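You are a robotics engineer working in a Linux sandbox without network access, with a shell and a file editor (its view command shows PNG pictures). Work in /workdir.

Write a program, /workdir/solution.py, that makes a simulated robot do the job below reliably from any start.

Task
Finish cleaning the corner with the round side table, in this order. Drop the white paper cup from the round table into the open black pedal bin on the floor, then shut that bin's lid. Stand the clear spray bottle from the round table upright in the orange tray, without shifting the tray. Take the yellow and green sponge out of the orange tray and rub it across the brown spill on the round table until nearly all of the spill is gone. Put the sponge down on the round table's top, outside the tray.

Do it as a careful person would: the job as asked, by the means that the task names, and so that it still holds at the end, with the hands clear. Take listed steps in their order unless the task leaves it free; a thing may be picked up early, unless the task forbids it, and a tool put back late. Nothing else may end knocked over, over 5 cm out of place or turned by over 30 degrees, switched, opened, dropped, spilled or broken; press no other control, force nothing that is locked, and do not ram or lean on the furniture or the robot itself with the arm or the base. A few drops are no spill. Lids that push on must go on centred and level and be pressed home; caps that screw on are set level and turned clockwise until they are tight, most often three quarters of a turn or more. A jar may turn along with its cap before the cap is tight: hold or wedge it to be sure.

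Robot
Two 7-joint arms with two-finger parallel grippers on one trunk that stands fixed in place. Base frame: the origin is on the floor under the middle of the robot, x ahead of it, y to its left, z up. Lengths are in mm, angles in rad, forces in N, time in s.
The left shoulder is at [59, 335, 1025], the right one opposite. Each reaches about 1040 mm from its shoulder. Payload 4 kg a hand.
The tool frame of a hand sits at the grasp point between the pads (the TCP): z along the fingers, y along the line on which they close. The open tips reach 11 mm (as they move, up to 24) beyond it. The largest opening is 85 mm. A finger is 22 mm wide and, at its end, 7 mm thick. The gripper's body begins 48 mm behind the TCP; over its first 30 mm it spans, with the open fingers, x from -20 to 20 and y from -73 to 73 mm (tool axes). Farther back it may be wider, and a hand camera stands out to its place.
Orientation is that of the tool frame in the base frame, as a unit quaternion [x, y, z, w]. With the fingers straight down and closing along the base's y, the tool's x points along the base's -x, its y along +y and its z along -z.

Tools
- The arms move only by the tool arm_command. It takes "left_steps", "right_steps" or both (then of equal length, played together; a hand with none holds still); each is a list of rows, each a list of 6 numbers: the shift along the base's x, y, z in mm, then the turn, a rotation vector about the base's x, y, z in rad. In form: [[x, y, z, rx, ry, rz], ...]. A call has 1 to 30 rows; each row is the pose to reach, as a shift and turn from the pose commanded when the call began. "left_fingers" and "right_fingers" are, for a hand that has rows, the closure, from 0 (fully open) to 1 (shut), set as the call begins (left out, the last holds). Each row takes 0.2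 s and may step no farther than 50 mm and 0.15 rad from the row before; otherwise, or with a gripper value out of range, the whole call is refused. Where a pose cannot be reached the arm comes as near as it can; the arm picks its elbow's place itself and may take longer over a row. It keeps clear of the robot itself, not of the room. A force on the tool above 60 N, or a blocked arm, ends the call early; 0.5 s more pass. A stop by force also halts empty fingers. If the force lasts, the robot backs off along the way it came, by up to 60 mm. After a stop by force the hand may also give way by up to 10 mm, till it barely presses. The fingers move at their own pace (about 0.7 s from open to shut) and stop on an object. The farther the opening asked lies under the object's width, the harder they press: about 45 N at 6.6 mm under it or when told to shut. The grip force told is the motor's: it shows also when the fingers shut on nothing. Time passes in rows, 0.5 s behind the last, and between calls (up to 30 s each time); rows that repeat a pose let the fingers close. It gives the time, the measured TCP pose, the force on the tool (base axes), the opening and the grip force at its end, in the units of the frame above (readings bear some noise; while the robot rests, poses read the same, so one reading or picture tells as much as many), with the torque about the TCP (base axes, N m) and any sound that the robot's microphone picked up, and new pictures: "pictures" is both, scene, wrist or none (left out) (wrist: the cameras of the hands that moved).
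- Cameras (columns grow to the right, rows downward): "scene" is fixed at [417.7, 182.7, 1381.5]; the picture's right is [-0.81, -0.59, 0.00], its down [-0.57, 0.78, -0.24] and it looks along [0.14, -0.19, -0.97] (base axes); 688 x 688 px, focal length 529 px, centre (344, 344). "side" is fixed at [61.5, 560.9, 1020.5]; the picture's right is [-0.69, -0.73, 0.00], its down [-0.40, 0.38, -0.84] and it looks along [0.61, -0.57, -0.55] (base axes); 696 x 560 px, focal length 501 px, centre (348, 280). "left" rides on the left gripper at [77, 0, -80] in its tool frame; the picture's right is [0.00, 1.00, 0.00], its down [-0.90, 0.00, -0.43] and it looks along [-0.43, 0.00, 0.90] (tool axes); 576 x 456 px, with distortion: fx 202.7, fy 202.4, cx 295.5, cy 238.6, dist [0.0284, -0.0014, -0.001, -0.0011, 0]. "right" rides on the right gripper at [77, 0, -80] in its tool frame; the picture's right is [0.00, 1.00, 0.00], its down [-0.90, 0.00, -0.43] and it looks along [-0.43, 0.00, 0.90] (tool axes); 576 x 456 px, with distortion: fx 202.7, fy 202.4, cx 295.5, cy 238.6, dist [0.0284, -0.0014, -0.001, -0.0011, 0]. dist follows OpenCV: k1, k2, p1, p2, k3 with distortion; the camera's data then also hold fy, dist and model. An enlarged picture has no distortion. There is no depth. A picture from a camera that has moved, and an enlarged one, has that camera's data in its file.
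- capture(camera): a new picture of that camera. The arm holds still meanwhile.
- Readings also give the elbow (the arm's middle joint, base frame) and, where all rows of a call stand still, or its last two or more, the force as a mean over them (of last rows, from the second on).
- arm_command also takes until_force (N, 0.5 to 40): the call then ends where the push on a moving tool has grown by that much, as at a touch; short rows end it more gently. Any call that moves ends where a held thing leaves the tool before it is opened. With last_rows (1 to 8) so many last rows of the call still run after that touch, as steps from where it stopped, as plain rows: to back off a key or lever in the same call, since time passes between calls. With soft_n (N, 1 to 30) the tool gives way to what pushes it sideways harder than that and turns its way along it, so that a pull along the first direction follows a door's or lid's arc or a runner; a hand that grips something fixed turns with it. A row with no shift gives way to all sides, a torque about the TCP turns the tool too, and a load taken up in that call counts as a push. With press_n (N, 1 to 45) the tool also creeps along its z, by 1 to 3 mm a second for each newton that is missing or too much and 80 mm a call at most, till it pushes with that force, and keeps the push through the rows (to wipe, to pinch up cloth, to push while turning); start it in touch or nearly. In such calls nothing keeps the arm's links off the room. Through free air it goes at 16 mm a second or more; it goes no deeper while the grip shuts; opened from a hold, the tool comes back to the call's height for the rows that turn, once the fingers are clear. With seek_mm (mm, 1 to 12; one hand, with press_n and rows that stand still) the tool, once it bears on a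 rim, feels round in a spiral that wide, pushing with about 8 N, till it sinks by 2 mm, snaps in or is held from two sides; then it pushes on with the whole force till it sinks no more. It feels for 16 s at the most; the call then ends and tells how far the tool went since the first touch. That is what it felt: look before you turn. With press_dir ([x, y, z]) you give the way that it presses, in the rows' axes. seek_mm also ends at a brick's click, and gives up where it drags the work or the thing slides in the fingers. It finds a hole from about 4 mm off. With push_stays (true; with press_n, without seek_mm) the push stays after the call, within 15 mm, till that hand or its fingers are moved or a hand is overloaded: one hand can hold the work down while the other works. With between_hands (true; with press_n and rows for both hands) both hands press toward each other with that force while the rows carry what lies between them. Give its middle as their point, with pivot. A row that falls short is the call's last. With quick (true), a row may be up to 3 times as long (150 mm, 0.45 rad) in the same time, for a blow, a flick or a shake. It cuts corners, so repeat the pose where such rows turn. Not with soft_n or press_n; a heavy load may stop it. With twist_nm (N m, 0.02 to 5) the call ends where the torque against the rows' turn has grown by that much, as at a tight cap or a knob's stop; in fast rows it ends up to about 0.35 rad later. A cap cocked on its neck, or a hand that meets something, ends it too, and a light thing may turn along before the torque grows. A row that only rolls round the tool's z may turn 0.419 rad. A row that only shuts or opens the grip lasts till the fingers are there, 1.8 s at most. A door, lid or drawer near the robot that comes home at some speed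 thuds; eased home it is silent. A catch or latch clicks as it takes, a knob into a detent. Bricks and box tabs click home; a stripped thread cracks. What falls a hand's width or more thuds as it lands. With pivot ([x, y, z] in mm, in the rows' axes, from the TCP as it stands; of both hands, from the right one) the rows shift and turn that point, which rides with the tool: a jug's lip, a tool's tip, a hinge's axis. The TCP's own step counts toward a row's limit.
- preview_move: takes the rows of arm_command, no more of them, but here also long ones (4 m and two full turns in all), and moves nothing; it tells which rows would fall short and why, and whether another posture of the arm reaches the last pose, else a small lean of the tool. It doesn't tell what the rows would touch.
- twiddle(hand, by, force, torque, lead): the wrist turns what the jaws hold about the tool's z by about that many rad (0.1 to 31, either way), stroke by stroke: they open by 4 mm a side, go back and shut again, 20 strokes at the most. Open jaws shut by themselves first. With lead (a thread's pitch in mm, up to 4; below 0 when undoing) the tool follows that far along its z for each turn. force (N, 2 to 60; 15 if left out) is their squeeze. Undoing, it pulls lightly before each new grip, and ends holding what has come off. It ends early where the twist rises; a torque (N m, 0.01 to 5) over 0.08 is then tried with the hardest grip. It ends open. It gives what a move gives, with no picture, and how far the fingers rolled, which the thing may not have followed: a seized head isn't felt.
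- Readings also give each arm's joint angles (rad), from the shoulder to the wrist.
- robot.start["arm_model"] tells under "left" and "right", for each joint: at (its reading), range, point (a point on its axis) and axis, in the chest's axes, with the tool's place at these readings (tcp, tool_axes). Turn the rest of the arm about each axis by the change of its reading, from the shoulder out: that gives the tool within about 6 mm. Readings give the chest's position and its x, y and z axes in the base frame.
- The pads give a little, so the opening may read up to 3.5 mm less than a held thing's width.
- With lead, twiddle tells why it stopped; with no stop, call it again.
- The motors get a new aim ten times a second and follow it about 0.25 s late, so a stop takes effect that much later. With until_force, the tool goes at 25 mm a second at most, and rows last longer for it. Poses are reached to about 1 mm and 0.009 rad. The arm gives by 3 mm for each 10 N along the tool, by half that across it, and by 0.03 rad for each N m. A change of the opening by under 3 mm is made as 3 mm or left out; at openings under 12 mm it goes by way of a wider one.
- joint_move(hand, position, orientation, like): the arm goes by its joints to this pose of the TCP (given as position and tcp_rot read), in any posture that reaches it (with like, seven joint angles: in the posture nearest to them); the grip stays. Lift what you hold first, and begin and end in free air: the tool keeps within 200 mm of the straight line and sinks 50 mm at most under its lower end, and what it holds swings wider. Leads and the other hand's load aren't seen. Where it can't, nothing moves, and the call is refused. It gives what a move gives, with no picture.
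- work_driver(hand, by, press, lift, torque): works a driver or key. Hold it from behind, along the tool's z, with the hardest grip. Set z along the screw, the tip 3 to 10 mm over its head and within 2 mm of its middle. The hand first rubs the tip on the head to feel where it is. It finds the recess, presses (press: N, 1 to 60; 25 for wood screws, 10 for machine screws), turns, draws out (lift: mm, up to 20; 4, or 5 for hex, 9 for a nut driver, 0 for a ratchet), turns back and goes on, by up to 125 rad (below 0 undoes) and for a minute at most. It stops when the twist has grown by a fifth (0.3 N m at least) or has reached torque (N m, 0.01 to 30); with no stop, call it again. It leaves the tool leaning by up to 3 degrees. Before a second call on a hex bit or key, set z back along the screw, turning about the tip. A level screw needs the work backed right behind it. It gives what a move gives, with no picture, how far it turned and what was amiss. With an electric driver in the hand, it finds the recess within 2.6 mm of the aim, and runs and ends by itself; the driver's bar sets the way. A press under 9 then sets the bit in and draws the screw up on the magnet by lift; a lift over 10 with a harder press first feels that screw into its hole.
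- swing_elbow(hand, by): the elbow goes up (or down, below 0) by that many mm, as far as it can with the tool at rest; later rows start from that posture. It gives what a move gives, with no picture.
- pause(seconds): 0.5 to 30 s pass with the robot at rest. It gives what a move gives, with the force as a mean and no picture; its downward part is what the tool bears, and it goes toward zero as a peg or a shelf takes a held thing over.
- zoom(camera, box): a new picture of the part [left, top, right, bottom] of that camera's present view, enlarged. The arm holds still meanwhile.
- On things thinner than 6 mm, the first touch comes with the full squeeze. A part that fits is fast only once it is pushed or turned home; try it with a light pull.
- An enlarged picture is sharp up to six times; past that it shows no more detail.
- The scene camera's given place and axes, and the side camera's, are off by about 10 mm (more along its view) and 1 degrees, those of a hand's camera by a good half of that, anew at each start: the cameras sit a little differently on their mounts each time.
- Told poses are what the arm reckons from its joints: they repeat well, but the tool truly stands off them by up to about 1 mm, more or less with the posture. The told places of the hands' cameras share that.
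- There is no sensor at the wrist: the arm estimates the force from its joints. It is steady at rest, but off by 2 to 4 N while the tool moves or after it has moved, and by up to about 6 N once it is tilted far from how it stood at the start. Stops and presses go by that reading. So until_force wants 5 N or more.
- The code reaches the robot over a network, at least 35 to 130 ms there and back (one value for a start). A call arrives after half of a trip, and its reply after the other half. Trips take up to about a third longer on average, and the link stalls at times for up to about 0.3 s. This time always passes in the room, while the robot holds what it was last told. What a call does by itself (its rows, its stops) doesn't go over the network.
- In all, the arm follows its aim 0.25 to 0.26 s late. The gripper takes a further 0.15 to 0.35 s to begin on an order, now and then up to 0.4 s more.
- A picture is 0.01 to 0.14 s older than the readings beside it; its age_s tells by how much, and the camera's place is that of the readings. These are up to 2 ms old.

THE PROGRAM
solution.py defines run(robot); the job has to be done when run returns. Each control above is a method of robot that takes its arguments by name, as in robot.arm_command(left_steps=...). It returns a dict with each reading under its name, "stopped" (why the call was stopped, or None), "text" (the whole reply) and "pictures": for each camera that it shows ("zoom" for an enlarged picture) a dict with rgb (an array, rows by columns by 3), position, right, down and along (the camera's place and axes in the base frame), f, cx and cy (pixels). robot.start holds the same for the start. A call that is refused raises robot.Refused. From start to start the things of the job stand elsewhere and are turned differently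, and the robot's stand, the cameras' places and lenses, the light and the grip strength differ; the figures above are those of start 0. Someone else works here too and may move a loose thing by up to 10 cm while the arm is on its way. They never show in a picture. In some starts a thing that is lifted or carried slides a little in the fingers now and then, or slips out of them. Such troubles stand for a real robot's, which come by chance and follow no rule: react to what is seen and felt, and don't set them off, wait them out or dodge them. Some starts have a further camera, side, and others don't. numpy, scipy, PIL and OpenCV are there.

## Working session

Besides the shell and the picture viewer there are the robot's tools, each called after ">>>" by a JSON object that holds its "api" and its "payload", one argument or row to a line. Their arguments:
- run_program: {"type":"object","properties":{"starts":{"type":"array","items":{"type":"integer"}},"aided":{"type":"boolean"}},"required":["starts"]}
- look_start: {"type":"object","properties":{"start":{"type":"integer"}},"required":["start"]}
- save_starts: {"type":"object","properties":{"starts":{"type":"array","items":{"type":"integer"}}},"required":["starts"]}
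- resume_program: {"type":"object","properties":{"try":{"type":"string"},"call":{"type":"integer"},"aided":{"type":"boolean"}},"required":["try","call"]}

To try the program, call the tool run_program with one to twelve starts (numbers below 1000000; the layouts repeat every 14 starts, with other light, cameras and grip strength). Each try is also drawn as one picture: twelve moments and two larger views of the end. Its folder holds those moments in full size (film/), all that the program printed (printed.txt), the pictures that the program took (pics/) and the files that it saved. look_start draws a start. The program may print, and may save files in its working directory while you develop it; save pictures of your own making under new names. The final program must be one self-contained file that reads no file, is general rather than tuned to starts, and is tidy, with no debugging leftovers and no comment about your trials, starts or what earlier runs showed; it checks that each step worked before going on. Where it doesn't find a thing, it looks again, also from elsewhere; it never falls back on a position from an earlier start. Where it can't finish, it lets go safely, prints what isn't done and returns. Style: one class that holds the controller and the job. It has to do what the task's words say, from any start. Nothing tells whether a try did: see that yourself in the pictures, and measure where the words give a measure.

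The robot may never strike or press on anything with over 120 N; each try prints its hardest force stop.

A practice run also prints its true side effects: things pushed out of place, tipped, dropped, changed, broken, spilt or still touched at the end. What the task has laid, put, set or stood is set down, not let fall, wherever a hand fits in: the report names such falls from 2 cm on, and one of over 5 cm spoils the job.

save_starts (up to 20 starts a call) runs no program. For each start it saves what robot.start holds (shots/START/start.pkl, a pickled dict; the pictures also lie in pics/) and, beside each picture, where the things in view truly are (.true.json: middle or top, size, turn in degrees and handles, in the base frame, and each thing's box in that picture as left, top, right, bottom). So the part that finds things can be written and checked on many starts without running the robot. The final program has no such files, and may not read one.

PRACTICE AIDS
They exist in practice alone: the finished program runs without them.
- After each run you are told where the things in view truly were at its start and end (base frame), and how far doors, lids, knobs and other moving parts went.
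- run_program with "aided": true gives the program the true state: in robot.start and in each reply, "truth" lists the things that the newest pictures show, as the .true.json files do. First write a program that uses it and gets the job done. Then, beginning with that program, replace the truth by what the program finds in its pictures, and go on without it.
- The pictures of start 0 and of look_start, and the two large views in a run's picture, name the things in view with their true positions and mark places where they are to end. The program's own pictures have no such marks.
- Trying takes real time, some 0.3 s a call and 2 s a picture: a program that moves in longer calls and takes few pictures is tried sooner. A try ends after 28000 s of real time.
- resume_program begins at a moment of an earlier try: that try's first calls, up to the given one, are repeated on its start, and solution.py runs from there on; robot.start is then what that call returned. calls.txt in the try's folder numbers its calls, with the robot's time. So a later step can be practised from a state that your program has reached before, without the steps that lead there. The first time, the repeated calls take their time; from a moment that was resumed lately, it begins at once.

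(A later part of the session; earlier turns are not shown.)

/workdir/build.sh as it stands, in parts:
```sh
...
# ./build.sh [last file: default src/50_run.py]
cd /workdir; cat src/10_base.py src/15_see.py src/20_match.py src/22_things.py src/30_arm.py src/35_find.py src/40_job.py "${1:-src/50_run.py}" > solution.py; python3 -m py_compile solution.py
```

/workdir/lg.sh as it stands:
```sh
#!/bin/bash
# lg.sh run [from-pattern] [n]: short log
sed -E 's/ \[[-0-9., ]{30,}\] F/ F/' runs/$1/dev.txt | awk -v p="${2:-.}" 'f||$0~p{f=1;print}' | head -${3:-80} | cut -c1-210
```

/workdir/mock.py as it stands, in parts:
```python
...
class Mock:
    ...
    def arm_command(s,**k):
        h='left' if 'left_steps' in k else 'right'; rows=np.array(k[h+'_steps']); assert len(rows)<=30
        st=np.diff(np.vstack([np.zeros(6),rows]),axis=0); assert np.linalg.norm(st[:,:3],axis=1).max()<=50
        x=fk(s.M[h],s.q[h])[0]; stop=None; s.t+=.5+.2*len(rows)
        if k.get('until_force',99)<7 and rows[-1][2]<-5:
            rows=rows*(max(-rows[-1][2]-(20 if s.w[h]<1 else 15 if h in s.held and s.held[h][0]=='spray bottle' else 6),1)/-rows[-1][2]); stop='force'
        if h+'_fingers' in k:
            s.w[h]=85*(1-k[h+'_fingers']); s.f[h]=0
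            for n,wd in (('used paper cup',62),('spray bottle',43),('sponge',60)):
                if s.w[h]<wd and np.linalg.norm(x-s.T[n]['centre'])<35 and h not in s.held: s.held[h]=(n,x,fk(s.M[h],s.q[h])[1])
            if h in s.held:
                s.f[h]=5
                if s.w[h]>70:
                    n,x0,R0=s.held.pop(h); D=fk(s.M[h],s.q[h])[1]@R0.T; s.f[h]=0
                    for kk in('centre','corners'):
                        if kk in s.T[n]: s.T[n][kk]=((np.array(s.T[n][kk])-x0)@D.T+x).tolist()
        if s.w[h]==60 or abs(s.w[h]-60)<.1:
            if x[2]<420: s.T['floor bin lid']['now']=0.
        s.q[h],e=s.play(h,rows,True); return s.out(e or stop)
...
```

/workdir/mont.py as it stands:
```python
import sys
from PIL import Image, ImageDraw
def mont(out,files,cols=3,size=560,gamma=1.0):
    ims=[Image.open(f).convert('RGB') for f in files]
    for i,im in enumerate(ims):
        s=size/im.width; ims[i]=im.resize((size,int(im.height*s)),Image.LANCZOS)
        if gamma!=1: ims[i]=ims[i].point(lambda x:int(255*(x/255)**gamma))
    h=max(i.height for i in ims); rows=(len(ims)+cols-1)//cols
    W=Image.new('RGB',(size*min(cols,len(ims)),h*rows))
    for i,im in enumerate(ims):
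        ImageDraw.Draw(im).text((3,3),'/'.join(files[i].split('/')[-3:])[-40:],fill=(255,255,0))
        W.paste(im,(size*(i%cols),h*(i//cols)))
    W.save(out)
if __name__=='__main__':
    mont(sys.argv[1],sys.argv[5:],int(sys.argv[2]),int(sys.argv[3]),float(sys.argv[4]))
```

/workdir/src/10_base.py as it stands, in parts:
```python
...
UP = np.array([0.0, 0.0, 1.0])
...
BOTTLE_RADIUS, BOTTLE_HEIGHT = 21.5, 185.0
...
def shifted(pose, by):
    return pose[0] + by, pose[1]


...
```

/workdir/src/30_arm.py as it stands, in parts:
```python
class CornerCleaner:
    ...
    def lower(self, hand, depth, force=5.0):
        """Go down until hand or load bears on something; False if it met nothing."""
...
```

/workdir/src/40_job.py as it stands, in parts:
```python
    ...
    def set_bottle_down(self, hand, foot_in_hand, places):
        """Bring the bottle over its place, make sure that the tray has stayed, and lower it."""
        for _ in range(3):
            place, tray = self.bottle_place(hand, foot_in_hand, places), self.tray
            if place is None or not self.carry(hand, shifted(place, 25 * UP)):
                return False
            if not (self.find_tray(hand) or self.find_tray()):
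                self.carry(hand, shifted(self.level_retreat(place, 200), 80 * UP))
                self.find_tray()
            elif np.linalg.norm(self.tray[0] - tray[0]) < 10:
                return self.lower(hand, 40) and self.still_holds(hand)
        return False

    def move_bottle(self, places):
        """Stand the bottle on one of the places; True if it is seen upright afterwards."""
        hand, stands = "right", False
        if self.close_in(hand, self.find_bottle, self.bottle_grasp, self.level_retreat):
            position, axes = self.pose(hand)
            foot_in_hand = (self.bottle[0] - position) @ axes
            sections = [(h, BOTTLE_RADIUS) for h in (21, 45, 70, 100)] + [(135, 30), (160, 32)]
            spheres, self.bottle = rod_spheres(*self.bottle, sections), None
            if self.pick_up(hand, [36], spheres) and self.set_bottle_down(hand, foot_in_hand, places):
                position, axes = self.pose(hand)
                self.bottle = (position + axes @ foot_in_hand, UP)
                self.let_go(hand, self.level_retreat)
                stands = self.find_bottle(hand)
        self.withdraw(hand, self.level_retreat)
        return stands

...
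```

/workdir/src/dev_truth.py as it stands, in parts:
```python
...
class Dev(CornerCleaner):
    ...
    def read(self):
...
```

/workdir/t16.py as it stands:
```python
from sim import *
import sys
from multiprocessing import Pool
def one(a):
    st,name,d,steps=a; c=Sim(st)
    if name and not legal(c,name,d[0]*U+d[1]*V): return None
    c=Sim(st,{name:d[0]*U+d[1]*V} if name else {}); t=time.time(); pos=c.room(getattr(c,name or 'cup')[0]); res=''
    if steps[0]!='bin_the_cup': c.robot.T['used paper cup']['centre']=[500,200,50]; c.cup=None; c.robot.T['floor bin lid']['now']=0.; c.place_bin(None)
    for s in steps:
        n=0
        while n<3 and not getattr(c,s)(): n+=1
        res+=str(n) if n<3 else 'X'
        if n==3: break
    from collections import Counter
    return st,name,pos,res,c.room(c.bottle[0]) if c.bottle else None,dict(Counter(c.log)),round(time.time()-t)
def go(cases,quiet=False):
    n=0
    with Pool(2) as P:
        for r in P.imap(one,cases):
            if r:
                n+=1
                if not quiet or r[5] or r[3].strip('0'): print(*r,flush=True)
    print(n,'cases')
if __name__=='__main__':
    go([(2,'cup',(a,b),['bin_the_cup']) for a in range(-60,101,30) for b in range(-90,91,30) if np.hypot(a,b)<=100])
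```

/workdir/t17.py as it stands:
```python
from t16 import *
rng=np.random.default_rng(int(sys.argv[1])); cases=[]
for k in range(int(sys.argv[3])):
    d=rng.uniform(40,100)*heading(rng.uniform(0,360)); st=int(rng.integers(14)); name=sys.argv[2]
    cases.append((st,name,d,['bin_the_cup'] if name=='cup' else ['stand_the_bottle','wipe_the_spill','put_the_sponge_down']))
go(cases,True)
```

>>> {"api": "run_program", "payload": {
  "starts": [100,101,102,103,104,105,106,107,108,109]
}}

```text
start 100: the program ran to its end; ended at 280 s after 176 calls; force stops 0; side effects: spray tipped; picture: runs/017_start100/film.png
truly, at the start (base frame, mm): used paper cup middle [772.0, -243.0, 556.0], turned -127.0 degrees; inner pail middle [571.0, 260.0, 173.0], turned -42.0 degrees; floor bin lid middle [688.0, 390.0, 427.0], turned to 98.0 degrees (shut 0.0, open 98.0); spray bottle middle [707.0, -297.0, 593.0], turned -45.0 degrees; orange tray top [835.0, 0.0, 524.0], turned -57.0 degrees; sponge middle [802.0, 50.0, 540.0]; round side table top [710.0, -185.0, 521.0], turned -45.0 degrees; spray head middle [701.0, -291.0, 618.0], turned -45.0 degrees; clear spray bottle trigger middle [689.0, -278.0, 672.0], turned to -0.0 degrees (shut 0.0, open 20.0); plastic tray middle [835.0, 0.0, 543.0], turned -57.0 degrees
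truly, at the end (base frame, mm): used paper cup middle [529.0, 268.0, 79.0], turned -77.0 degrees; inner pail middle [571.0, 260.0, 173.0], turned -42.0 degrees; floor bin lid middle [585.0, 275.0, 331.0], turned to -0.0 degrees (shut 0.0, open 98.0); spray bottle middle [876.0, -67.0, 557.0], turned -76.0 degrees; orange tray top [832.0, -7.0, 524.0], turned -59.0 degrees; sponge middle [803.0, 44.0, 540.0]; round side table top [710.0, -185.0, 521.0], turned -45.0 degrees
truly, parts that move: floor bin lid turns from 0 (shut) to 98 (open) degrees: 98 at the start, -0 to 98 on the way, -0 at the end; clear spray bottle trigger turns from 0 (shut) to 20 (open) degrees: -0 at the start, -0 to -0 on the way, -0 at the end; floor bin pail handle turns from 0 (shut) to 180 (open) degrees: -0 at the start, -0 to -0 on the way, -0 at the end; floor bin pedal turns from 0 (shut) to 10 (open) degrees: -0 at the start, -0 to -0 on the way, -0 at the end
Not done: standing the bottle in the tray; wiping up the spill; putting the sponge down on the table

start 101: the program ran to its end; ended at 256 s after 165 calls; force stops 0; side effects: spray tipped; spray was dropped, not set down; picture: runs/017_start101/film.png
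truly, at the start (base frame, mm): used paper cup middle [625.0, -78.0, 556.0], turned -8.0 degrees; inner pail middle [571.0, 260.0, 173.0], turned -42.0 degrees; floor bin lid middle [688.0, 390.0, 427.0], turned to 98.0 degrees (shut 0.0, open 98.0); spray bottle middle [707.0, -297.0, 593.0], turned -45.0 degrees; orange tray top [835.0, 0.0, 524.0], turned -57.0 degrees; sponge middle [802.0, 50.0, 540.0]; round side table top [710.0, -185.0, 521.0], turned -45.0 degrees; clear spray bottle trigger middle [689.0, -278.0, 672.0], turned to -0.0 degrees (shut 0.0, open 20.0); spray head middle [701.0, -291.0, 618.0], turned -45.0 degrees
truly, at the end (base frame, mm): used paper cup middle [590.0, 301.0, 79.0], turned -19.0 degrees; inner pail middle [571.0, 260.0, 173.0], turned -42.0 degrees; floor bin lid middle [584.0, 275.0, 331.0], turned to -0.0 degrees (shut 0.0, open 98.0); spray bottle middle [758.0, -220.0, 543.0], turned 53.0 degrees; orange tray top [844.0, 8.0, 524.0], turned -53.0 degrees; sponge middle [807.0, 55.0, 540.0]; round side table top [710.0, -185.0, 521.0], turned -45.0 degrees
truly, parts that move: floor bin lid turns from 0 (shut) to 98 (open) degrees: 98 at the start, -0 to 98 on the way, -0 at the end; clear spray bottle trigger turns from 0 (shut) to 20 (open) degrees: -0 at the start, -0 to -0 on the way, -0 at the end; floor bin pail handle turns from 0 (shut) to 180 (open) degrees: -0 at the start, -0 to -0 on the way, -0 at the end; floor bin pedal turns from 0 (shut) to 10 (open) degrees: -0 at the start, -0 to -0 on the way, -0 at the end
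Not done: standing the bottle in the tray; wiping up the spill; putting the sponge down on the table

start 102: the program ran to its end; ended at 352 s after 227 calls; force stops 0; side effects: none; picture: runs/017_start102/film.png
truly, at the start (base frame, mm): used paper cup middle [653.0, -96.0, 556.0], turned -41.0 degrees; inner pail middle [607.0, 225.0, 173.0], turned -42.0 degrees; floor bin lid middle [723.0, 355.0, 427.0], turned to 98.0 degrees (shut 0.0, open 98.0); spray bottle middle [743.0, -332.0, 593.0], turned -45.0 degrees; orange tray top [870.0, -36.0, 524.0], turned -57.0 degrees; sponge middle [838.0, 15.0, 540.0]; round side table top [745.0, -220.0, 521.0], turned -45.0 degrees; clear spray bottle trigger middle [724.0, -313.0, 672.0], turned to -0.0 degrees (shut 0.0, open 20.0); spray head middle [737.0, -326.0, 618.0], turned -45.0 degrees; plastic tray middle [870.0, -36.0, 543.0], turned -57.0 degrees
truly, at the end (base frame, mm): used paper cup middle [388.0, -175.0, 26.0], turned -146.0 degrees; inner pail middle [607.0, 225.0, 173.0], turned -42.0 degrees; floor bin lid middle [723.0, 355.0, 427.0], turned to 98.0 degrees (shut 0.0, open 98.0); spray bottle middle [743.0, -332.0, 593.0], turned -45.0 degrees; orange tray top [870.0, -36.0, 524.0], turned -57.0 degrees; sponge middle [838.0, 15.0, 540.0]; round side table top [745.0, -220.0, 521.0], turned -45.0 degrees; clear spray bottle trigger middle [724.0, -313.0, 672.0], turned to -0.0 degrees (shut 0.0, open 20.0); spray head middle [737.0, -326.0, 618.0], turned -45.0 degrees
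truly, parts that move: floor bin lid turns from 0 (shut) to 98 (open) degrees: 98 at the start, 98 to 98 on the way, 98 at the end; clear spray bottle trigger turns from 0 (shut) to 20 (open) degrees: -0 at the start, -0 to -0 on the way, -0 at the end; floor bin pail handle turns from 0 (shut) to 180 (open) degrees: -0 at the start, -0 to -0 on the way, -0 at the end; floor bin pedal turns from 0 (shut) to 10 (open) degrees: -0 at the start, -0 to -0 on the way, -0 at the end
Not done: dropping the cup into the bin; shutting the bin's lid; standing the bottle in the tray; wiping up the spill; putting the sponge down on the table

start 103: the program ran to its end; ended at 271 s after 165 calls; force stops 0; side effects: spray tipped; spray was dropped, not set down; picture: runs/017_start103/film.png
truly, at the start (base frame, mm): used paper cup middle [547.0, -155.0, 556.0], turned -146.0 degrees; inner pail middle [501.0, 190.0, 173.0], turned -42.0 degrees; floor bin lid middle [617.0, 319.0, 427.0], turned to 98.0 degrees (shut 0.0, open 98.0); spray bottle middle [636.0, -368.0, 593.0], turned -45.0 degrees; orange tray top [764.0, -71.0, 524.0], turned -57.0 degrees; sponge middle [732.0, -21.0, 540.0]; round side table top [639.0, -256.0, 521.0], turned -45.0 degrees; spray head middle [630.0, -362.0, 618.0], turned -45.0 degrees; plastic tray middle [764.0, -71.0, 543.0], turned -57.0 degrees; round side table middle [777.0, -203.0, 261.0], turned -45.0 degrees
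truly, at the end (base frame, mm): used paper cup middle [532.0, 220.0, 79.0], turned -56.0 degrees; inner pail middle [501.0, 189.0, 173.0], turned -42.0 degrees; floor bin lid middle [514.0, 204.0, 331.0], turned to -0.0 degrees (shut 0.0, open 98.0); spray bottle middle [727.0, -307.0, 543.0], turned 68.0 degrees; orange tray top [773.0, -64.0, 524.0], turned -53.0 degrees; sponge middle [736.0, -17.0, 540.0]; round side table top [639.0, -256.0, 521.0], turned -45.0 degrees
truly, parts that move: floor bin lid turns from 0 (shut) to 98 (open) degrees: 98 at the start, -0 to 98 on the way, -0 at the end; clear spray bottle trigger turns from 0 (shut) to 20 (open) degrees: -0 at the start, -0 to -0 on the way, -0 at the end; floor bin pail handle turns from 0 (shut) to 180 (open) degrees: -0 at the start, -0 to -0 on the way, -0 at the end; floor bin pedal turns from 0 (shut) to 10 (open) degrees: -0 at the start, -0 to -0 on the way, -0 at the end
Not done: standing the bottle in the tray; wiping up the spill; putting the sponge down on the table

start 104: the program ran to its end; ended at 269 s after 168 calls; force stops 0; side effects: spray tipped; spray was dropped, not set down; spray bottle was let fall 11 cm into its place; picture: runs/017_start104/film.png
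truly, at the start (base frame, mm): used paper cup middle [559.0, -95.0, 556.0], turned 17.0 degrees; inner pail middle [501.0, 260.0, 173.0], turned -42.0 degrees; floor bin lid middle [617.0, 390.0, 427.0], turned to 98.0 degrees (shut 0.0, open 98.0); spray bottle middle [637.0, -297.0, 593.0], turned -45.0 degrees; orange tray top [764.0, 0.0, 524.0], turned -57.0 degrees; sponge middle [732.0, 50.0, 540.0]; round side table top [639.0, -185.0, 521.0], turned -45.0 degrees; clear spray bottle trigger middle [618.0, -278.0, 672.0], turned to -0.0 degrees (shut 0.0, open 20.0); spray head middle [630.0, -291.0, 618.0], turned -45.0 degrees; plastic tray middle [764.0, 0.0, 543.0], turned -57.0 degrees
truly, at the end (base frame, mm): used paper cup middle [540.0, 280.0, 79.0], turned 92.0 degrees; inner pail middle [501.0, 260.0, 173.0], turned -42.0 degrees; floor bin lid middle [514.0, 275.0, 331.0], turned to -0.0 degrees (shut 0.0, open 98.0); spray bottle middle [785.0, -66.0, 546.0], turned 118.0 degrees; orange tray top [765.0, 0.0, 524.0], turned -57.0 degrees; sponge middle [732.0, 50.0, 540.0]; round side table top [639.0, -185.0, 521.0], turned -45.0 degrees
truly, parts that move: floor bin lid turns from 0 (shut) to 98 (open) degrees: 98 at the start, -0 to 98 on the way, -0 at the end; clear spray bottle trigger turns from 0 (shut) to 20 (open) degrees: -0 at the start, -0 to -0 on the way, -0 at the end; floor bin pail handle turns from 0 (shut) to 180 (open) degrees: -0 at the start, -0 to -0 on the way, -0 at the end; floor bin pedal turns from 0 (shut) to 10 (open) degrees: -0 at the start, -0 to -0 on the way, -0 at the end
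Not done: standing the bottle in the tray; wiping up the spill; putting the sponge down on the table

start 105: the program ran to its end; ended at 279 s after 169 calls; force stops 0; side effects: spray tipped; picture: runs/017_start105/film.png
truly, at the start (base frame, mm): used paper cup middle [589.0, -193.0, 556.0], turned 142.0 degrees; inner pail middle [536.0, 154.0, 173.0], turned -42.0 degrees; floor bin lid middle [653.0, 284.0, 427.0], turned to 98.0 degrees (shut 0.0, open 98.0); spray bottle middle [672.0, -403.0, 593.0], turned -45.0 degrees; orange tray top [800.0, -106.0, 524.0], turned -57.0 degrees; sponge middle [767.0, -56.0, 540.0]; round side table top [675.0, -291.0, 521.0], turned -45.0 degrees; clear spray bottle trigger middle [653.0, -384.0, 672.0], turned to -0.0 degrees (shut 0.0, open 20.0); spray head middle [666.0, -397.0, 618.0], turned -45.0 degrees; plastic tray middle [800.0, -106.0, 543.0], turned -57.0 degrees
truly, at the end (base frame, mm): used paper cup middle [573.0, 131.0, 79.0], turned -115.0 degrees; inner pail middle [536.0, 154.0, 173.0], turned -42.0 degrees; floor bin lid middle [549.0, 169.0, 331.0], turned to -0.0 degrees (shut 0.0, open 98.0); spray bottle middle [676.0, -253.0, 561.0], turned -54.0 degrees; orange tray top [802.0, -104.0, 524.0], turned -56.0 degrees; sponge middle [768.0, -55.0, 540.0]; round side table top [675.0, -291.0, 521.0], turned -45.0 degrees
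truly, parts that move: floor bin lid turns from 0 (shut) to 98 (open) degrees: 98 at the start, -0 to 98 on the way, -0 at the end; clear spray bottle trigger turns from 0 (shut) to 20 (open) degrees: -0 at the start, -0 to -0 on the way, -0 at the end; floor bin pail handle turns from 0 (shut) to 180 (open) degrees: -0 at the start, -0 to -0 on the way, -0 at the end; floor bin pedal turns from 0 (shut) to 10 (open) degrees: -0 at the start, -0 to -0 on the way, -0 at the end
Not done: standing the bottle in the tray; wiping up the spill; putting the sponge down on the table

start 106: the program ran to its end; ended at 254 s after 165 calls; force stops 0; side effects: spray tipped; spray was dropped, not set down; picture: runs/017_start106/film.png
truly, at the start (base frame, mm): used paper cup middle [619.0, -90.0, 556.0], turned -32.0 degrees; inner pail middle [571.0, 260.0, 173.0], turned -42.0 degrees; floor bin lid middle [688.0, 390.0, 427.0], turned to 98.0 degrees (shut 0.0, open 98.0); spray bottle middle [707.0, -297.0, 593.0], turned -45.0 degrees; orange tray top [835.0, 0.0, 524.0], turned -57.0 degrees; sponge middle [802.0, 50.0, 540.0]; round side table top [710.0, -185.0, 521.0], turned -45.0 degrees; spray head middle [701.0, -291.0, 618.0], turned -45.0 degrees; plastic tray middle [835.0, 0.0, 543.0], turned -57.0 degrees
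truly, at the end (base frame, mm): used paper cup middle [608.0, 283.0, 80.0], turned -52.0 degrees; inner pail middle [571.0, 260.0, 173.0], turned -42.0 degrees; floor bin lid middle [584.0, 275.0, 331.0], turned to -0.0 degrees (shut 0.0, open 98.0); spray bottle middle [805.0, -250.0, 543.0], turned 77.0 degrees; orange tray top [844.0, 9.0, 524.0], turned -52.0 degrees; sponge middle [807.0, 55.0, 540.0]; round side table top [710.0, -185.0, 521.0], turned -45.0 degrees
truly, parts that move: floor bin lid turns from 0 (shut) to 98 (open) degrees: 98 at the start, -0 to 98 on the way, -0 at the end; clear spray bottle trigger turns from 0 (shut) to 20 (open) degrees: -0 at the start, -0 to -0 on the way, -0 at the end; floor bin pail handle turns from 0 (shut) to 180 (open) degrees: -0 at the start, -0 to -0 on the way, -0 at the end; floor bin pedal turns from 0 (shut) to 10 (open) degrees: -0 at the start, -0 to -0 on the way, -0 at the end
Not done: standing the bottle in the tray; wiping up the spill; putting the sponge down on the table

start 107: the program ran to its end; ended at 239 s after 154 calls; force stops 0; side effects: none; picture: runs/017_start107/film.png
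truly, at the start (base frame, mm): used paper cup middle [571.0, -165.0, 556.0], turned 141.0 degrees; inner pail middle [536.0, 225.0, 173.0], turned -42.0 degrees; floor bin lid middle [653.0, 355.0, 427.0], turned to 98.0 degrees (shut 0.0, open 98.0); spray bottle middle [672.0, -332.0, 593.0], turned -45.0 degrees; orange tray top [800.0, -36.0, 524.0], turned -57.0 degrees; sponge middle [767.0, 14.0, 540.0]; round side table top [675.0, -220.0, 521.0], turned -45.0 degrees; clear spray bottle trigger middle [653.0, -313.0, 672.0], turned to -0.0 degrees (shut 0.0, open 20.0); spray head middle [666.0, -326.0, 618.0], turned -45.0 degrees
truly, at the end (base frame, mm): used paper cup middle [571.0, 252.0, 79.0], turned 137.0 degrees; inner pail middle [536.0, 225.0, 173.0], turned -42.0 degrees; floor bin lid middle [549.0, 240.0, 331.0], turned to -0.0 degrees (shut 0.0, open 98.0); spray bottle middle [879.0, -69.0, 596.0], turned -27.0 degrees; orange tray top [800.0, -36.0, 524.0], turned -57.0 degrees; sponge middle [670.0, -213.0, 537.0]; round side table top [675.0, -220.0, 521.0], turned -45.0 degrees
truly, parts that move: floor bin lid turns from 0 (shut) to 98 (open) degrees: 98 at the start, -0 to 98 on the way, -0 at the end; clear spray bottle trigger turns from 0 (shut) to 20 (open) degrees: -0 at the start, -0 to -0 on the way, -0 at the end; floor bin pail handle turns from 0 (shut) to 180 (open) degrees: -0 at the start, -0 to -0 on the way, -0 at the end; floor bin pedal turns from 0 (shut) to 10 (open) degrees: -0 at the start, -0 to -0 on the way, -0 at the end
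The corner is clean.

start 108: the program ran to its end; ended at 256 s after 155 calls; force stops 0; side effects: none; picture: runs/017_start108/film.png
truly, at the start (base frame, mm): used paper cup middle [550.0, -114.0, 556.0], turned -143.0 degrees; inner pail middle [501.0, 260.0, 173.0], turned -42.0 degrees; floor bin lid middle [617.0, 390.0, 427.0], turned to 98.0 degrees (shut 0.0, open 98.0); spray bottle middle [637.0, -297.0, 593.0], turned -45.0 degrees; orange tray top [764.0, 0.0, 524.0], turned -57.0 degrees; sponge middle [732.0, 50.0, 540.0]; round side table top [639.0, -185.0, 521.0], turned -45.0 degrees; clear spray bottle trigger middle [618.0, -278.0, 672.0], turned to -0.0 degrees (shut 0.0, open 20.0); spray head middle [630.0, -291.0, 618.0], turned -45.0 degrees; plastic tray middle [764.0, 0.0, 543.0], turned -57.0 degrees; round side table middle [777.0, -132.0, 261.0], turned -45.0 degrees
truly, at the end (base frame, mm): used paper cup middle [531.0, 293.0, 79.0], turned -72.0 degrees; inner pail middle [501.0, 260.0, 173.0], turned -42.0 degrees; floor bin lid middle [514.0, 275.0, 331.0], turned to -0.0 degrees (shut 0.0, open 98.0); spray bottle middle [841.0, -35.0, 596.0], turned -14.0 degrees; orange tray top [765.0, 0.0, 524.0], turned -57.0 degrees; sponge middle [636.0, -176.0, 537.0]; round side table top [639.0, -185.0, 521.0], turned -45.0 degrees
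truly, parts that move: floor bin lid turns from 0 (shut) to 98 (open) degrees: 98 at the start, -0 to 98 on the way, -0 at the end; clear spray bottle trigger turns from 0 (shut) to 20 (open) degrees: -0 at the start, -0 to -0 on the way, -0 at the end; floor bin pail handle turns from 0 (shut) to 180 (open) degrees: -0 at the start, -0 to -0 on the way, -0 at the end; floor bin pedal turns from 0 (shut) to 10 (open) degrees: -0 at the start, -0 to -0 on the way, -0 at the end
The corner is clean.

start 109: the program ran to its end; ended at 279 s after 165 calls; force stops 0; side effects: spray tipped; spray was dropped, not set down; picture: runs/017_start109/film.png
truly, at the start (base frame, mm): used paper cup middle [547.0, -155.0, 556.0], turned 61.0 degrees; inner pail middle [501.0, 190.0, 173.0], turned -42.0 degrees; floor bin lid middle [617.0, 320.0, 427.0], turned to 98.0 degrees (shut 0.0, open 98.0); spray bottle middle [637.0, -367.0, 593.0], turned -45.0 degrees; orange tray top [764.0, -71.0, 524.0], turned -57.0 degrees; sponge middle [732.0, -21.0, 540.0]; round side table top [639.0, -256.0, 521.0], turned -45.0 degrees; clear spray bottle trigger middle [618.0, -349.0, 672.0], turned to -0.0 degrees (shut 0.0, open 20.0); spray head middle [631.0, -361.0, 618.0], turned -45.0 degrees; plastic tray middle [764.0, -71.0, 543.0], turned -57.0 degrees
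truly, at the end (base frame, mm): used paper cup middle [516.0, 232.0, 79.0], turned 132.0 degrees; inner pail middle [501.0, 190.0, 173.0], turned -42.0 degrees; floor bin lid middle [514.0, 204.0, 331.0], turned to -0.0 degrees (shut 0.0, open 98.0); spray bottle middle [762.0, -257.0, 542.0], turned -98.0 degrees; orange tray top [765.0, -70.0, 524.0], turned -57.0 degrees; sponge middle [732.0, -19.0, 540.0]; round side table top [639.0, -256.0, 521.0], turned -45.0 degrees
truly, parts that move: floor bin lid turns from 0 (shut) to 98 (open) degrees: 98 at the start, -0 to 98 on the way, -0 at the end; clear spray bottle trigger turns from 0 (shut) to 20 (open) degrees: -0 at the start, -0 to -0 on the way, -0 at the end; floor bin pail handle turns from 0 (shut) to 180 (open) degrees: -0 at the start, -0 to -0 on the way, -0 at the end; floor bin pedal turns from 0 (shut) to 10 (open) degrees: -0 at the start, -0 to -0 on the way, -0 at the end
Not done: standing the bottle in the tray; wiping up the spill; putting the sponge down on the table
```

```bash
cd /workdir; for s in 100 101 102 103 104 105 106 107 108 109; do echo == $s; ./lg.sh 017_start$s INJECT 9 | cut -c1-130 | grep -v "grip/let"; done
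```

```text
== 100
INJECT set_bottle_down 0.15
r 158.0 2 command/travel/travel [ 712 -278  623] F [0.3, -0.5, -0.8] w 40.8 13.7 
r 159.2 1 command/travel/travel [ 712 -278  624] F [-0.5, 0.1, -0.6] w 50.4 0.0 
r 160.4 1 command/travel/travel [ 712 -278  624] F [-0.6, -0.2, -0.2] w 41.2 16.8 
TRAVEL FAILED right [830. -89. 634.] None
r 164.3 14 command/travel/travel [830 -90 633] F [-0.6, -0.2, -0.7] w 40.4 16.2 
   find_tray right True [[835.8, -0.7, 521.0], -57.1]
r 166.0 6 command/lower/set_bottle_down [830 -89 620] F [0.3, 0.3, -0.6] w 40.4 15.3 ['stopped in row 4 (right hand): the force on
r 167.4 1 command/grip/grip [830 -90 620] F [-0.1, 0.1, 0.0] w 85.2 0.0 
== 101
INJECT set_bottle_down 0.45
r 138.7 8 command/travel/travel [ 764 -164  666] F [-3.0, -0.4, 3.8] w 40.5 18.9 
r 139.8 1 command/travel/travel [ 764 -164  667] F [-3.1, -0.1, 5.1] w 50.0 0.1 
r 141.4 1 command/travel/travel [ 764 -164  667] F [-3.0, 0.0, 5.0] w 36.0 0.0 
TRAVEL FAILED right [910. -34. 632.] None
r 144.7 1 command/grip/grip [ 764 -164  667] F [-3.1, 0.0, 5.0] w 85.3 0.0 
r 147.0 5 command/back_off/let_go [ 676 -181  698] F [-2.1, -0.1, 3.6] w 85.3 0.1 
r 150.3 12 command/travel/travel [ 369 -400  840] F [-0.9, -0.7, 0.6] w 85.3 0.0 
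STEP stand_the_bottle False
== 102
INJECT bring_over_bin 0.5
r 65.1 2 command/travel/travel [ 609 -112  635] F [2.7, 0.3, -1.5] w 58.3 1.0 
r 66.3 1 command/travel/travel [ 608 -112  635] F [2.1, 0.5, -1.1] w 72.4 0.1 ['heard: thud']
r 67.5 1 command/travel/travel [ 608 -112  635] F [2.1, 0.4, -1.2] w 58.3 0.0 
TRAVEL FAILED right [610. 224. 397.] None
r 71.4 14 command/travel/travel [610 224 396] F [-0.5, -1.9, -0.8] w 58.3 0.0 
   find_bin right True [[606.7, 226.9, 312.0], 47.8, 95.8]
r 73.1 1 command/grip/grip [610 224 396] F [-0.4, -1.8, -0.7] w 85.3 0.0 
r 74.7 5 command/back_off/let_go [569 183 466] F [1.6, -0.4, -2.5] w 85.3 0.1 
== 103
INJECT set_bottle_down 0.59
r 142.2 8 command/travel/travel [ 687 -231  659] F [-1.3, 3.8, 0.1] w 41.6 24.3 
r 143.4 1 command/travel/travel [ 686 -232  659] F [-0.3, 2.1, 1.0] w 50.0 0.0 
r 144.6 1 command/travel/travel [ 686 -232  659] F [-0.4, 2.0, 1.1] w 36.0 0.0 
TRAVEL FAILED right [ 758. -160.  633.] None
r 147.6 1 command/grip/grip [ 686 -232  659] F [-0.3, 2.0, 1.1] w 84.8 0.0 
r 149.2 5 command/back_off/let_go [ 597 -242  691] F [0.9, 1.8, 1.2] w 84.8 0.0 
r 152.1 9 command/travel/travel [ 370 -400  840] F [1.8, -0.1, -0.2] w 84.8 0.0 
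STEP stand_the_bottle False
== 104
INJECT set_bottle_down 0.78
r 144.4 14 command/travel/travel [754 -69 691] F [-0.3, -1.1, -1.9] w 40.9 16.6 
r 145.7 1 command/travel/travel [755 -69 692] F [0.7, 0.0, 0.4] w 50.5 0.1 ['heard: thud']
r 146.9 1 command/travel/travel [755 -69 691] F [1.2, 0.4, 0.3] w 36.5 0.1 
TRAVEL FAILED right [840. -36. 633.] None
r 150.2 1 command/grip/grip [755 -69 691] F [1.2, 0.5, 0.2] w 85.3 0.1 
r 152.0 5 command/back_off/let_go [ 670 -102  722] F [1.0, -1.2, -1.0] w 85.3 0.1 
r 155.7 13 command/travel/travel [ 370 -400  841] F [-0.5, -1.2, -0.4] w 85.3 0.0 
STEP stand_the_bottle False
== 105
INJECT set_bottle_down 0.5
r 146.9 7 command/travel/travel [ 710 -292  650] F [0.3, 1.2, -3.1] w 41.6 21.3 
r 148.1 1 command/travel/travel [ 710 -293  651] F [-0.6, 0.4, -1.9] w 50.0 0.2 
r 149.5 1 command/travel/travel [ 710 -293  650] F [-0.1, 0.8, -2.0] w 36.8 1.7 
TRAVEL FAILED right [ 795. -193.  633.] None
r 152.6 10 command/travel/travel [ 795 -192  632] F [0.0, 0.9, -1.3] w 36.0 0.0 
r 155.6 1 command/grip/grip [ 795 -192  633] F [0.7, 0.6, -1.9] w 85.0 0.1 
r 157.4 5 command/back_off/let_go [ 706 -210  664] F [1.0, 0.4, -0.9] w 85.0 0.1 
r 161.5 13 command/travel/travel [ 371 -399  839] F [1.3, -0.6, -0.2] w 85.0 0.1 
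== 106
INJECT set_bottle_down 0.52
r 136.2 7 command/travel/travel [ 750 -180  654] F [-3.6, -1.6, 0.6] w 41.5 22.6 
r 137.9 1 command/travel/travel [ 750 -180  653] F [-3.5, -0.7, 1.8] w 50.0 0.0 ['heard: thud']
r 139.1 1 command/travel/travel [ 750 -180  653] F [-3.6, -0.7, 1.8] w 36.0 0.0 
TRAVEL FAILED right [828. -87. 633.] None
r 142.5 1 command/grip/grip [ 750 -180  653] F [-3.6, -0.7, 1.9] w 85.2 0.0 
r 144.2 5 command/back_off/let_go [ 660 -191  685] F [-3.0, 0.3, 1.4] w 85.2 0.1 
r 147.6 12 command/travel/travel [ 370 -400  840] F [-1.0, 0.4, 1.9] w 85.2 0.0 
STEP stand_the_bottle False
== 107
INJECT set_sponge_down 0.52
l 164.1 4 command/travel/travel [765   8 570] F [1.2, 0.5, 1.8] w 44.0 5.0 
l 165.4 1 command/travel/travel [764   8 570] F [1.7, 0.8, 2.1] w 72.0 0.1 
l 166.6 1 command/travel/travel [765   8 572] F [0.1, -0.1, 4.8] w 43.6 3.4 
TRAVEL FAILED left [764.  -1. 569.] None
l 168.4 5 command/travel/travel [764  -1 570] F [1.7, 0.0, 5.6] w 43.6 3.4 
l 169.7 3 command/lower/set_sponge_down [766  -2 567] F [1.1, 1.0, 4.8] w 44.0 4.3 ['stopped in row 3 (left hand): the force on th
l 172.0 1 command/grip/grip [767  -2 570] F [0.8, -0.3, 1.5] w 85.2 0.1 
l 173.6 5 command/back_off/let_go [743  -4 652] F [1.5, 0.8, 1.3] w 85.2 0.0 
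== 108
INJECT set_sponge_down 0.15
l 173.4 1 command/travel/travel [734  53 569] F [-1.3, 0.0, -0.5] w 42.8 4.9 
l 174.8 1 command/travel/travel [734  53 569] F [-1.6, 0.2, -0.4] w 72.8 0.0 
l 176.2 1 command/travel/travel [735  53 571] F [-3.0, 1.1, 3.0] w 42.4 3.3 
TRAVEL FAILED left [746.  52. 570.] None
l 179.3 10 command/travel/travel [746  50 570] F [-1.6, 1.2, 3.1] w 42.4 3.4 
l 180.7 3 command/lower/set_sponge_down [748  48 567] F [-2.2, 1.8, 3.3] w 42.8 4.1 ['stopped in row 3 (left hand): the force on t
l 183.0 1 command/grip/grip [749  47 569] F [-1.0, 0.9, -0.8] w 84.8 0.0 
l 184.6 5 command/back_off/let_go [729  38 652] F [-0.8, 0.6, 0.0] w 84.8 0.0 
== 109
INJECT set_bottle_down 0.39
r 145.3 7 command/travel/travel [ 680 -262  656] F [2.0, -0.2, -1.6] w 41.5 23.8 
r 146.4 1 command/travel/travel [ 680 -262  656] F [2.5, -0.1, 0.5] w 49.9 0.1 ['heard: thud']
r 147.6 1 command/travel/travel [ 680 -262  656] F [2.6, 0.0, 0.5] w 36.0 0.0 
TRAVEL FAILED right [ 840. -106.  632.] None
r 150.8 1 command/grip/grip [ 680 -262  656] F [2.6, 0.1, 0.5] w 85.2 0.0 
r 152.4 5 command/back_off/let_go [ 590 -265  687] F [3.1, 0.2, 0.4] w 85.2 0.1 
r 155.3 9 command/travel/travel [ 370 -400  840] F [1.4, 1.4, -0.5] w 85.2 0.0 
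STEP stand_the_bottle False
```

```bash
cd /workdir; ./lg.sh 017_start100 "grip/pick_up/move_b" 1; ./lg.sh 017_start100 INJECT 16 | tail -8| cut -c1-150; grep -n -A14 -E "^[0-9]+ 158.0" runs/017_start100/calls.txt | tr '\n' ';'; ls runs/017_start100/pics | grep png | tail -42 | head -16 | tr '\n' ' '
```

```text
r 167.4 1 command/grip/grip [830 -90 620] F [-0.1, 0.1, 0.0] w 85.2 0.0 
r 169.1 5 command/back_off/let_go [ 744 -117  652] F [0.4, 0.7, -0.6] w 85.2 0.1 
   find_bottle right False [[834.7, -87.4, 535.5], [0.0, 0.0, 1.0]]
r 173.3 15 command/travel/travel [ 370 -400  840] F [1.5, -0.4, -0.9] w 85.2 0.0 
STEP stand_the_bottle False
   find_bottle None False [[834.7, -87.4, 535.5], [0.0, 0.0, 1.0]]
l 177.1 13 command/travel/travel [679 115 830] F [-1.7, -0.4, -2.6] w 85.2 0.1 
   find_bottle left False [[834.7, -87.4, 535.5], [0.0, 0.0, 1.0]]
85:85 158.0 s arm_command;86-86 159.2 s arm_command;87-87 160.4 s arm_command;88-88 160.4 s capture;89-89 160.5 s capture;90-90 160.7 s preview_move;91-91 164.3 s arm_command;92-92 164.4 s capture;93-93 166.0 s arm_command;94-94 167.4 s arm_command;95-95 169.1 s arm_command;96-96 169.2 s capture;97-97 169.6 s preview_move;98-98 173.3 s arm_command;99-99 173.4 s zoom;043_right.png 045_right.png 047_right.png 056_right.png 064_zoom.png 065_zoom.png 066_scene.png 071_left.png 088_scene.png 089_zoom.png 092_right.png 094_right.png 097_right.png 099_right.png 107_right.png 108_scene.png 
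```

```bash
cd /workdir; P=runs/017_start100/pics; ls $P | grep png | sed -n 28,36p | tr '\n' ' '; python3 mont.py v/a.png 2 640 0.7 $P/107_right.png $P/$(ls $P | grep png | grep -A1 108_scene | tail -1) $P/$(ls $P | grep png | grep -A2 108_scene | tail -1) $P/$(ls $P | grep png | grep -A3 108_scene | tail -1)
```

```text
099_right.png 107_right.png 108_scene.png 111_right.png 116_right.png 119_zoom.png 122_left.png 126_left.png 131_right.png 
```

View /workdir/v/a.png

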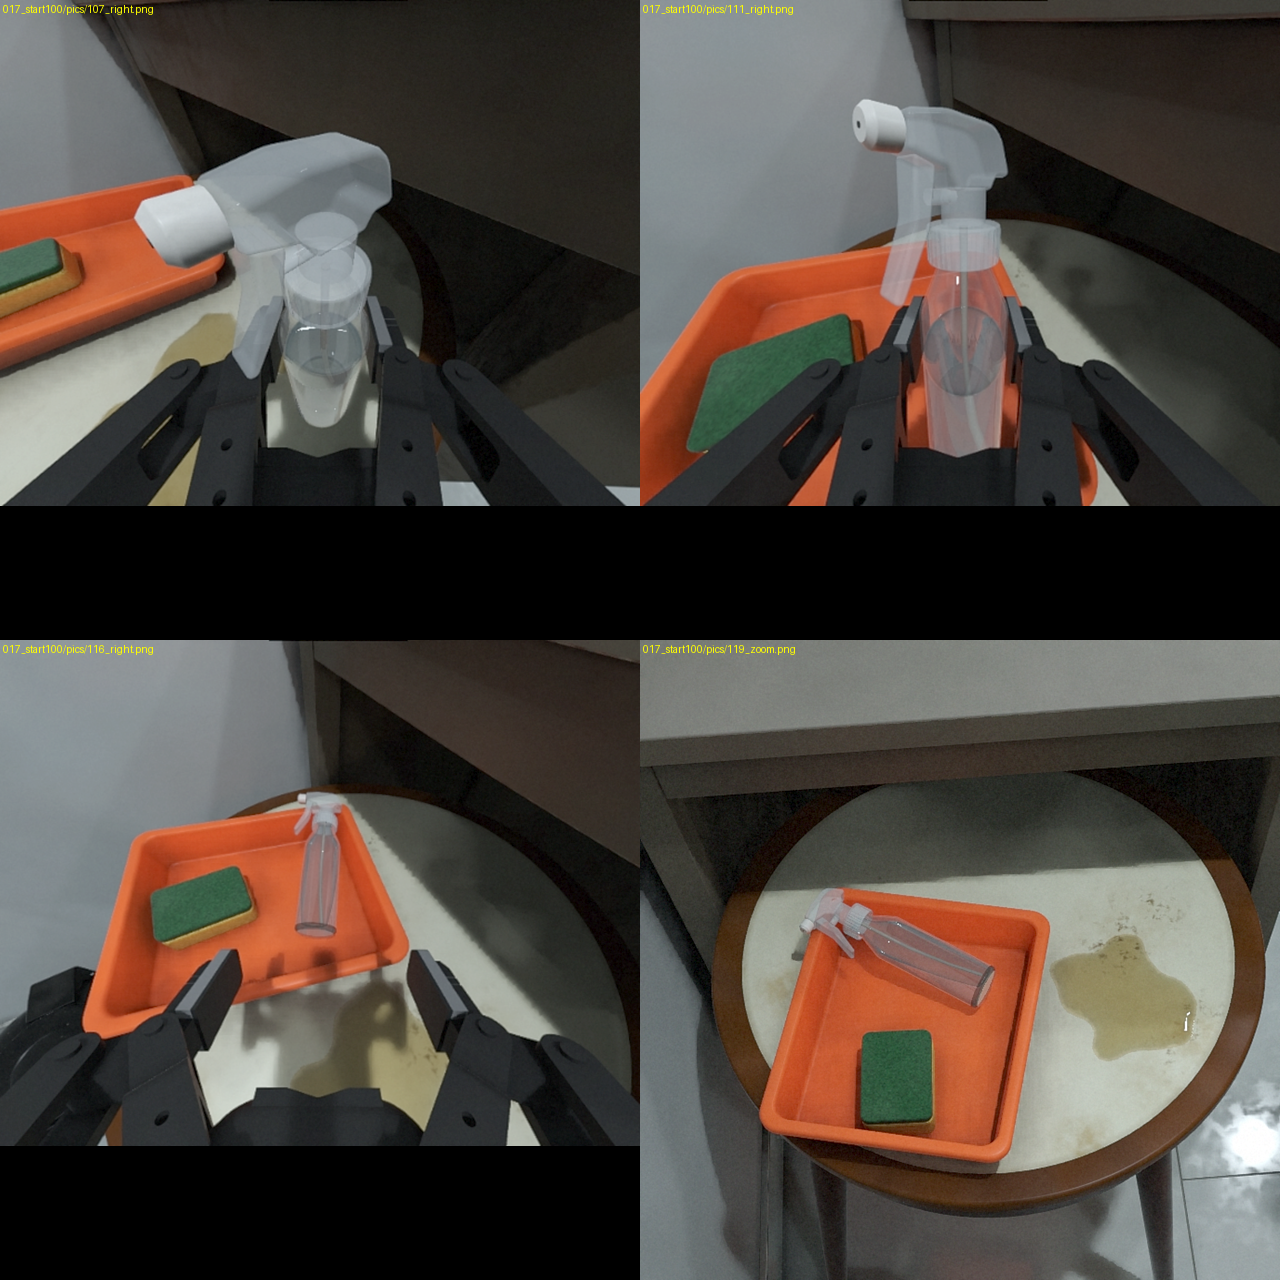

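```bash
cd /workdir; grep -h "MOVED spray.*HELD" runs/010_start*/dev.txt runs/009*/dev.txt | cut -c1-120; grep -h "MOVED sponge.*HELD" runs/010_start*/dev.txt | awk '{print $(NF-1)}' | sort | uniq -c; ./lg.sh 010_start24 "grip/pick_up/stand" 9 | cut -c1-140;  ./lg.sh 016_start128 "STEP shut" 22 | tail -12| cut -c1-140
```

```text
   MOVED spray bottle [672.0, -332.0, 593.0] [879.0, -70.0, 622.0] -27.0 0 HELD
   MOVED spray bottle [672.0, -332.0, 593.0] [880.0, -71.0, 622.0] -27.0 0 HELD
   MOVED spray bottle [707.0, -297.0, 593.0] [914.0, -33.0, 617.0] -25.0 3 HELD
   MOVED spray bottle [707.0, -297.0, 593.0] [915.0, -35.0, 610.0] -26.0 1 HELD
   MOVED spray bottle [743.0, -332.0, 593.0] [867.0, -122.0, 613.0] -30.0 3 HELD
   MOVED spray bottle [637.0, -367.0, 593.0] [762.0, -157.0, 621.0] -31.0 1 HELD
   MOVED spray bottle [637.0, -297.0, 593.0] [763.0, -86.0, 622.0] -25.0 0 HELD
   MOVED spray bottle [672.0, -403.0, 593.0] [880.0, -140.0, 622.0] -31.0 0 HELD
   MOVED spray bottle [707.0, -297.0, 593.0] [915.0, -34.0, 622.0] -26.0 0 HELD
   MOVED spray bottle [672.0, -332.0, 593.0] [878.0, -67.0, 622.0] -26.0 0 HELD
   MOVED spray bottle [636.0, -297.0, 593.0] [762.0, -87.0, 621.0] -25.0 1 HELD
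   MOVED spray bottle [637.0, -367.0, 593.0] [763.0, -157.0, 621.0] -30.0 0 HELD
     12 None
r 177.2 1 grip/pick_up/stand_the_bottle [ 631 -296  604] F [1.5, -0.3, 0.5] w 40.8 16.5 
r 178.2 2 pick_up/stand_the_bottle/st [ 631 -296  616] F [3.1, 0.2, -2.2] w 40.8 17.5 
r 182.0 15 travel/travel/carry [758 -89 632] F [1.6, 0.7, -1.1] w 40.8 17.4 
   MOVED spray bottle [636.0, -297.0, 593.0] [762.0, -87.0, 621.0] -25.0 1 HELD
r 184.3 6 lower/bring_into_tray/stand_the_bottle [759 -89 602] F [2.3, 0.9, 1.4] w 40.8 17.3 ['stopped in row 6 (right hand): the force on t
r 185.9 1 grip/let_go/stand_the_bottle [759 -89 602] F [2.2, 0.3, 0.7] w 85.3 0.0 
r 187.6 5 back_off/let_go/stand_the_bottle [ 674 -119  634] F [2.4, 0.1, -0.7] w 85.3 0.0 
   MOVED spray bottle [762.0, -87.0, 621.0] [761.0, -88.0, 596.0] -26.0 0 
r 191.3 14 travel/travel/rest [ 370 -400  840] F [1.8, 0.9, -0.8] w 85.3 0.0 
r 151.6 1 grip/pick_up/move_bottle [ 703 -299  605] F [0.8, 2.0, -1.9] w 40.5 24.6 
r 152.6 2 pick_up/move_bottle/stand_the_bottle [ 703 -299  616] F [0.2, 1.2, -3.0] w 40.5 25.0 
r 156.5 15 travel/travel/carry [832 -90 632] F [-0.2, 1.1, -3.0] w 40.5 24.3 
   find_tray right True [[835.2, -1.8, 521.0], -56.7]
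r 158.2 6 lower/set_bottle_down/move_bottle [831 -90 617] F [-0.1, -0.7, -0.9] w 40.5 24.3 ['stopped in row 4 (right hand): the force on the
r 159.6 1 grip/let_go/move_bottle [831 -90 617] F [-0.3, 0.6, -1.8] w 85.2 0.2 
r 161.4 5 back_off/let_go/move_bottle [ 745 -118  648] F [0.7, 2.5, 0.1] w 85.2 0.0 
   find_bottle right True [[836.4, -89.9, 524.0], [0.0, 0.0, 1.0]]
r 165.7 15 travel/travel/rest [ 370 -400  840] F [-0.4, -1.4, 0.9] w 85.2 0.1 
STEP stand_the_bottle True
   find_spill None True [1982, 1982]
   find_sponge None True [[804.0, 47.8, 540.0], -44.9]
```

```bash
cd /workdir; python3 - <<'E'
p='src/40_job.py'; s=open(p).read()
def sub(a,b):
    global s
    assert s.count(a)==1,a; s=s.replace(a,b)
sub('''            sections = [(h, BOTTLE_RADIUS) for h in (21, 45, 70, 100)] + [(135, 30), (160, 32)]
''','''            # The lowest sphere reaches under the foot, as the bottle may slide down in the fingers.
            sections = [(h, BOTTLE_RADIUS) for h in range(4, 101, 24)] + [(135, 30), (160, 32)]
''')
sub("shifted(place, 25 * UP)","shifted(place, 38 * UP)")
sub("self.lower(hand, 40) and","self.lower(hand, 53) and")
open(p,'w').write(s)
E
sed -i 's/else 15 if h in s.held/else 15 if h in s.held/' mock.py
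cat > t19.py <<'E'
from t16 import *
go([(st,None,None,['bin_the_cup','shut_the_lid','stand_the_bottle','wipe_the_spill','put_the_sponge_down']) for st in range(14)])
E
time python3 t19.py; python3 t16.py | grep -v " 0 .* {} "; python3 t17.py 1 bottle 40
```

```text
0 None (-195, -134) 00000 (-21, 115) {} 7
1 None (-178, -143) 00000 (-21, 115) {} 7
2 None (25, -132) 00000 (-21, 115) {} 8
3 None (-196, -120) 00000 (-21, 115) {} 7
4 None (-213, -112) 00000 (-21, 115) {} 7
5 None (-197, -129) 00000 (-21, 115) {} 7
6 None (-180, -128) 00000 (-21, 115) {} 7
7 None (-190, -127) 00000 (-21, 115) {} 6
8 None (-192, -132) 00000 (-21, 115) {} 7
9 None (-173, -170) 00000 (-21, 115) {} 7
10 None (-173, -148) 00000 (-21, 115) {} 7
11 None (-197, -129) 00000 (-21, 115) {} 7
12 None (-195, -126) 00000 (-21, 115) {} 6
13 None (-213, -112) 00000 (-21, 115) {} 7
14 cases
2 cup (-5, -162) X (17, -216) {} 0
22 cases
8 cases
real	0m49.040s
user	1m36.170s
sys	0m0.296s
```

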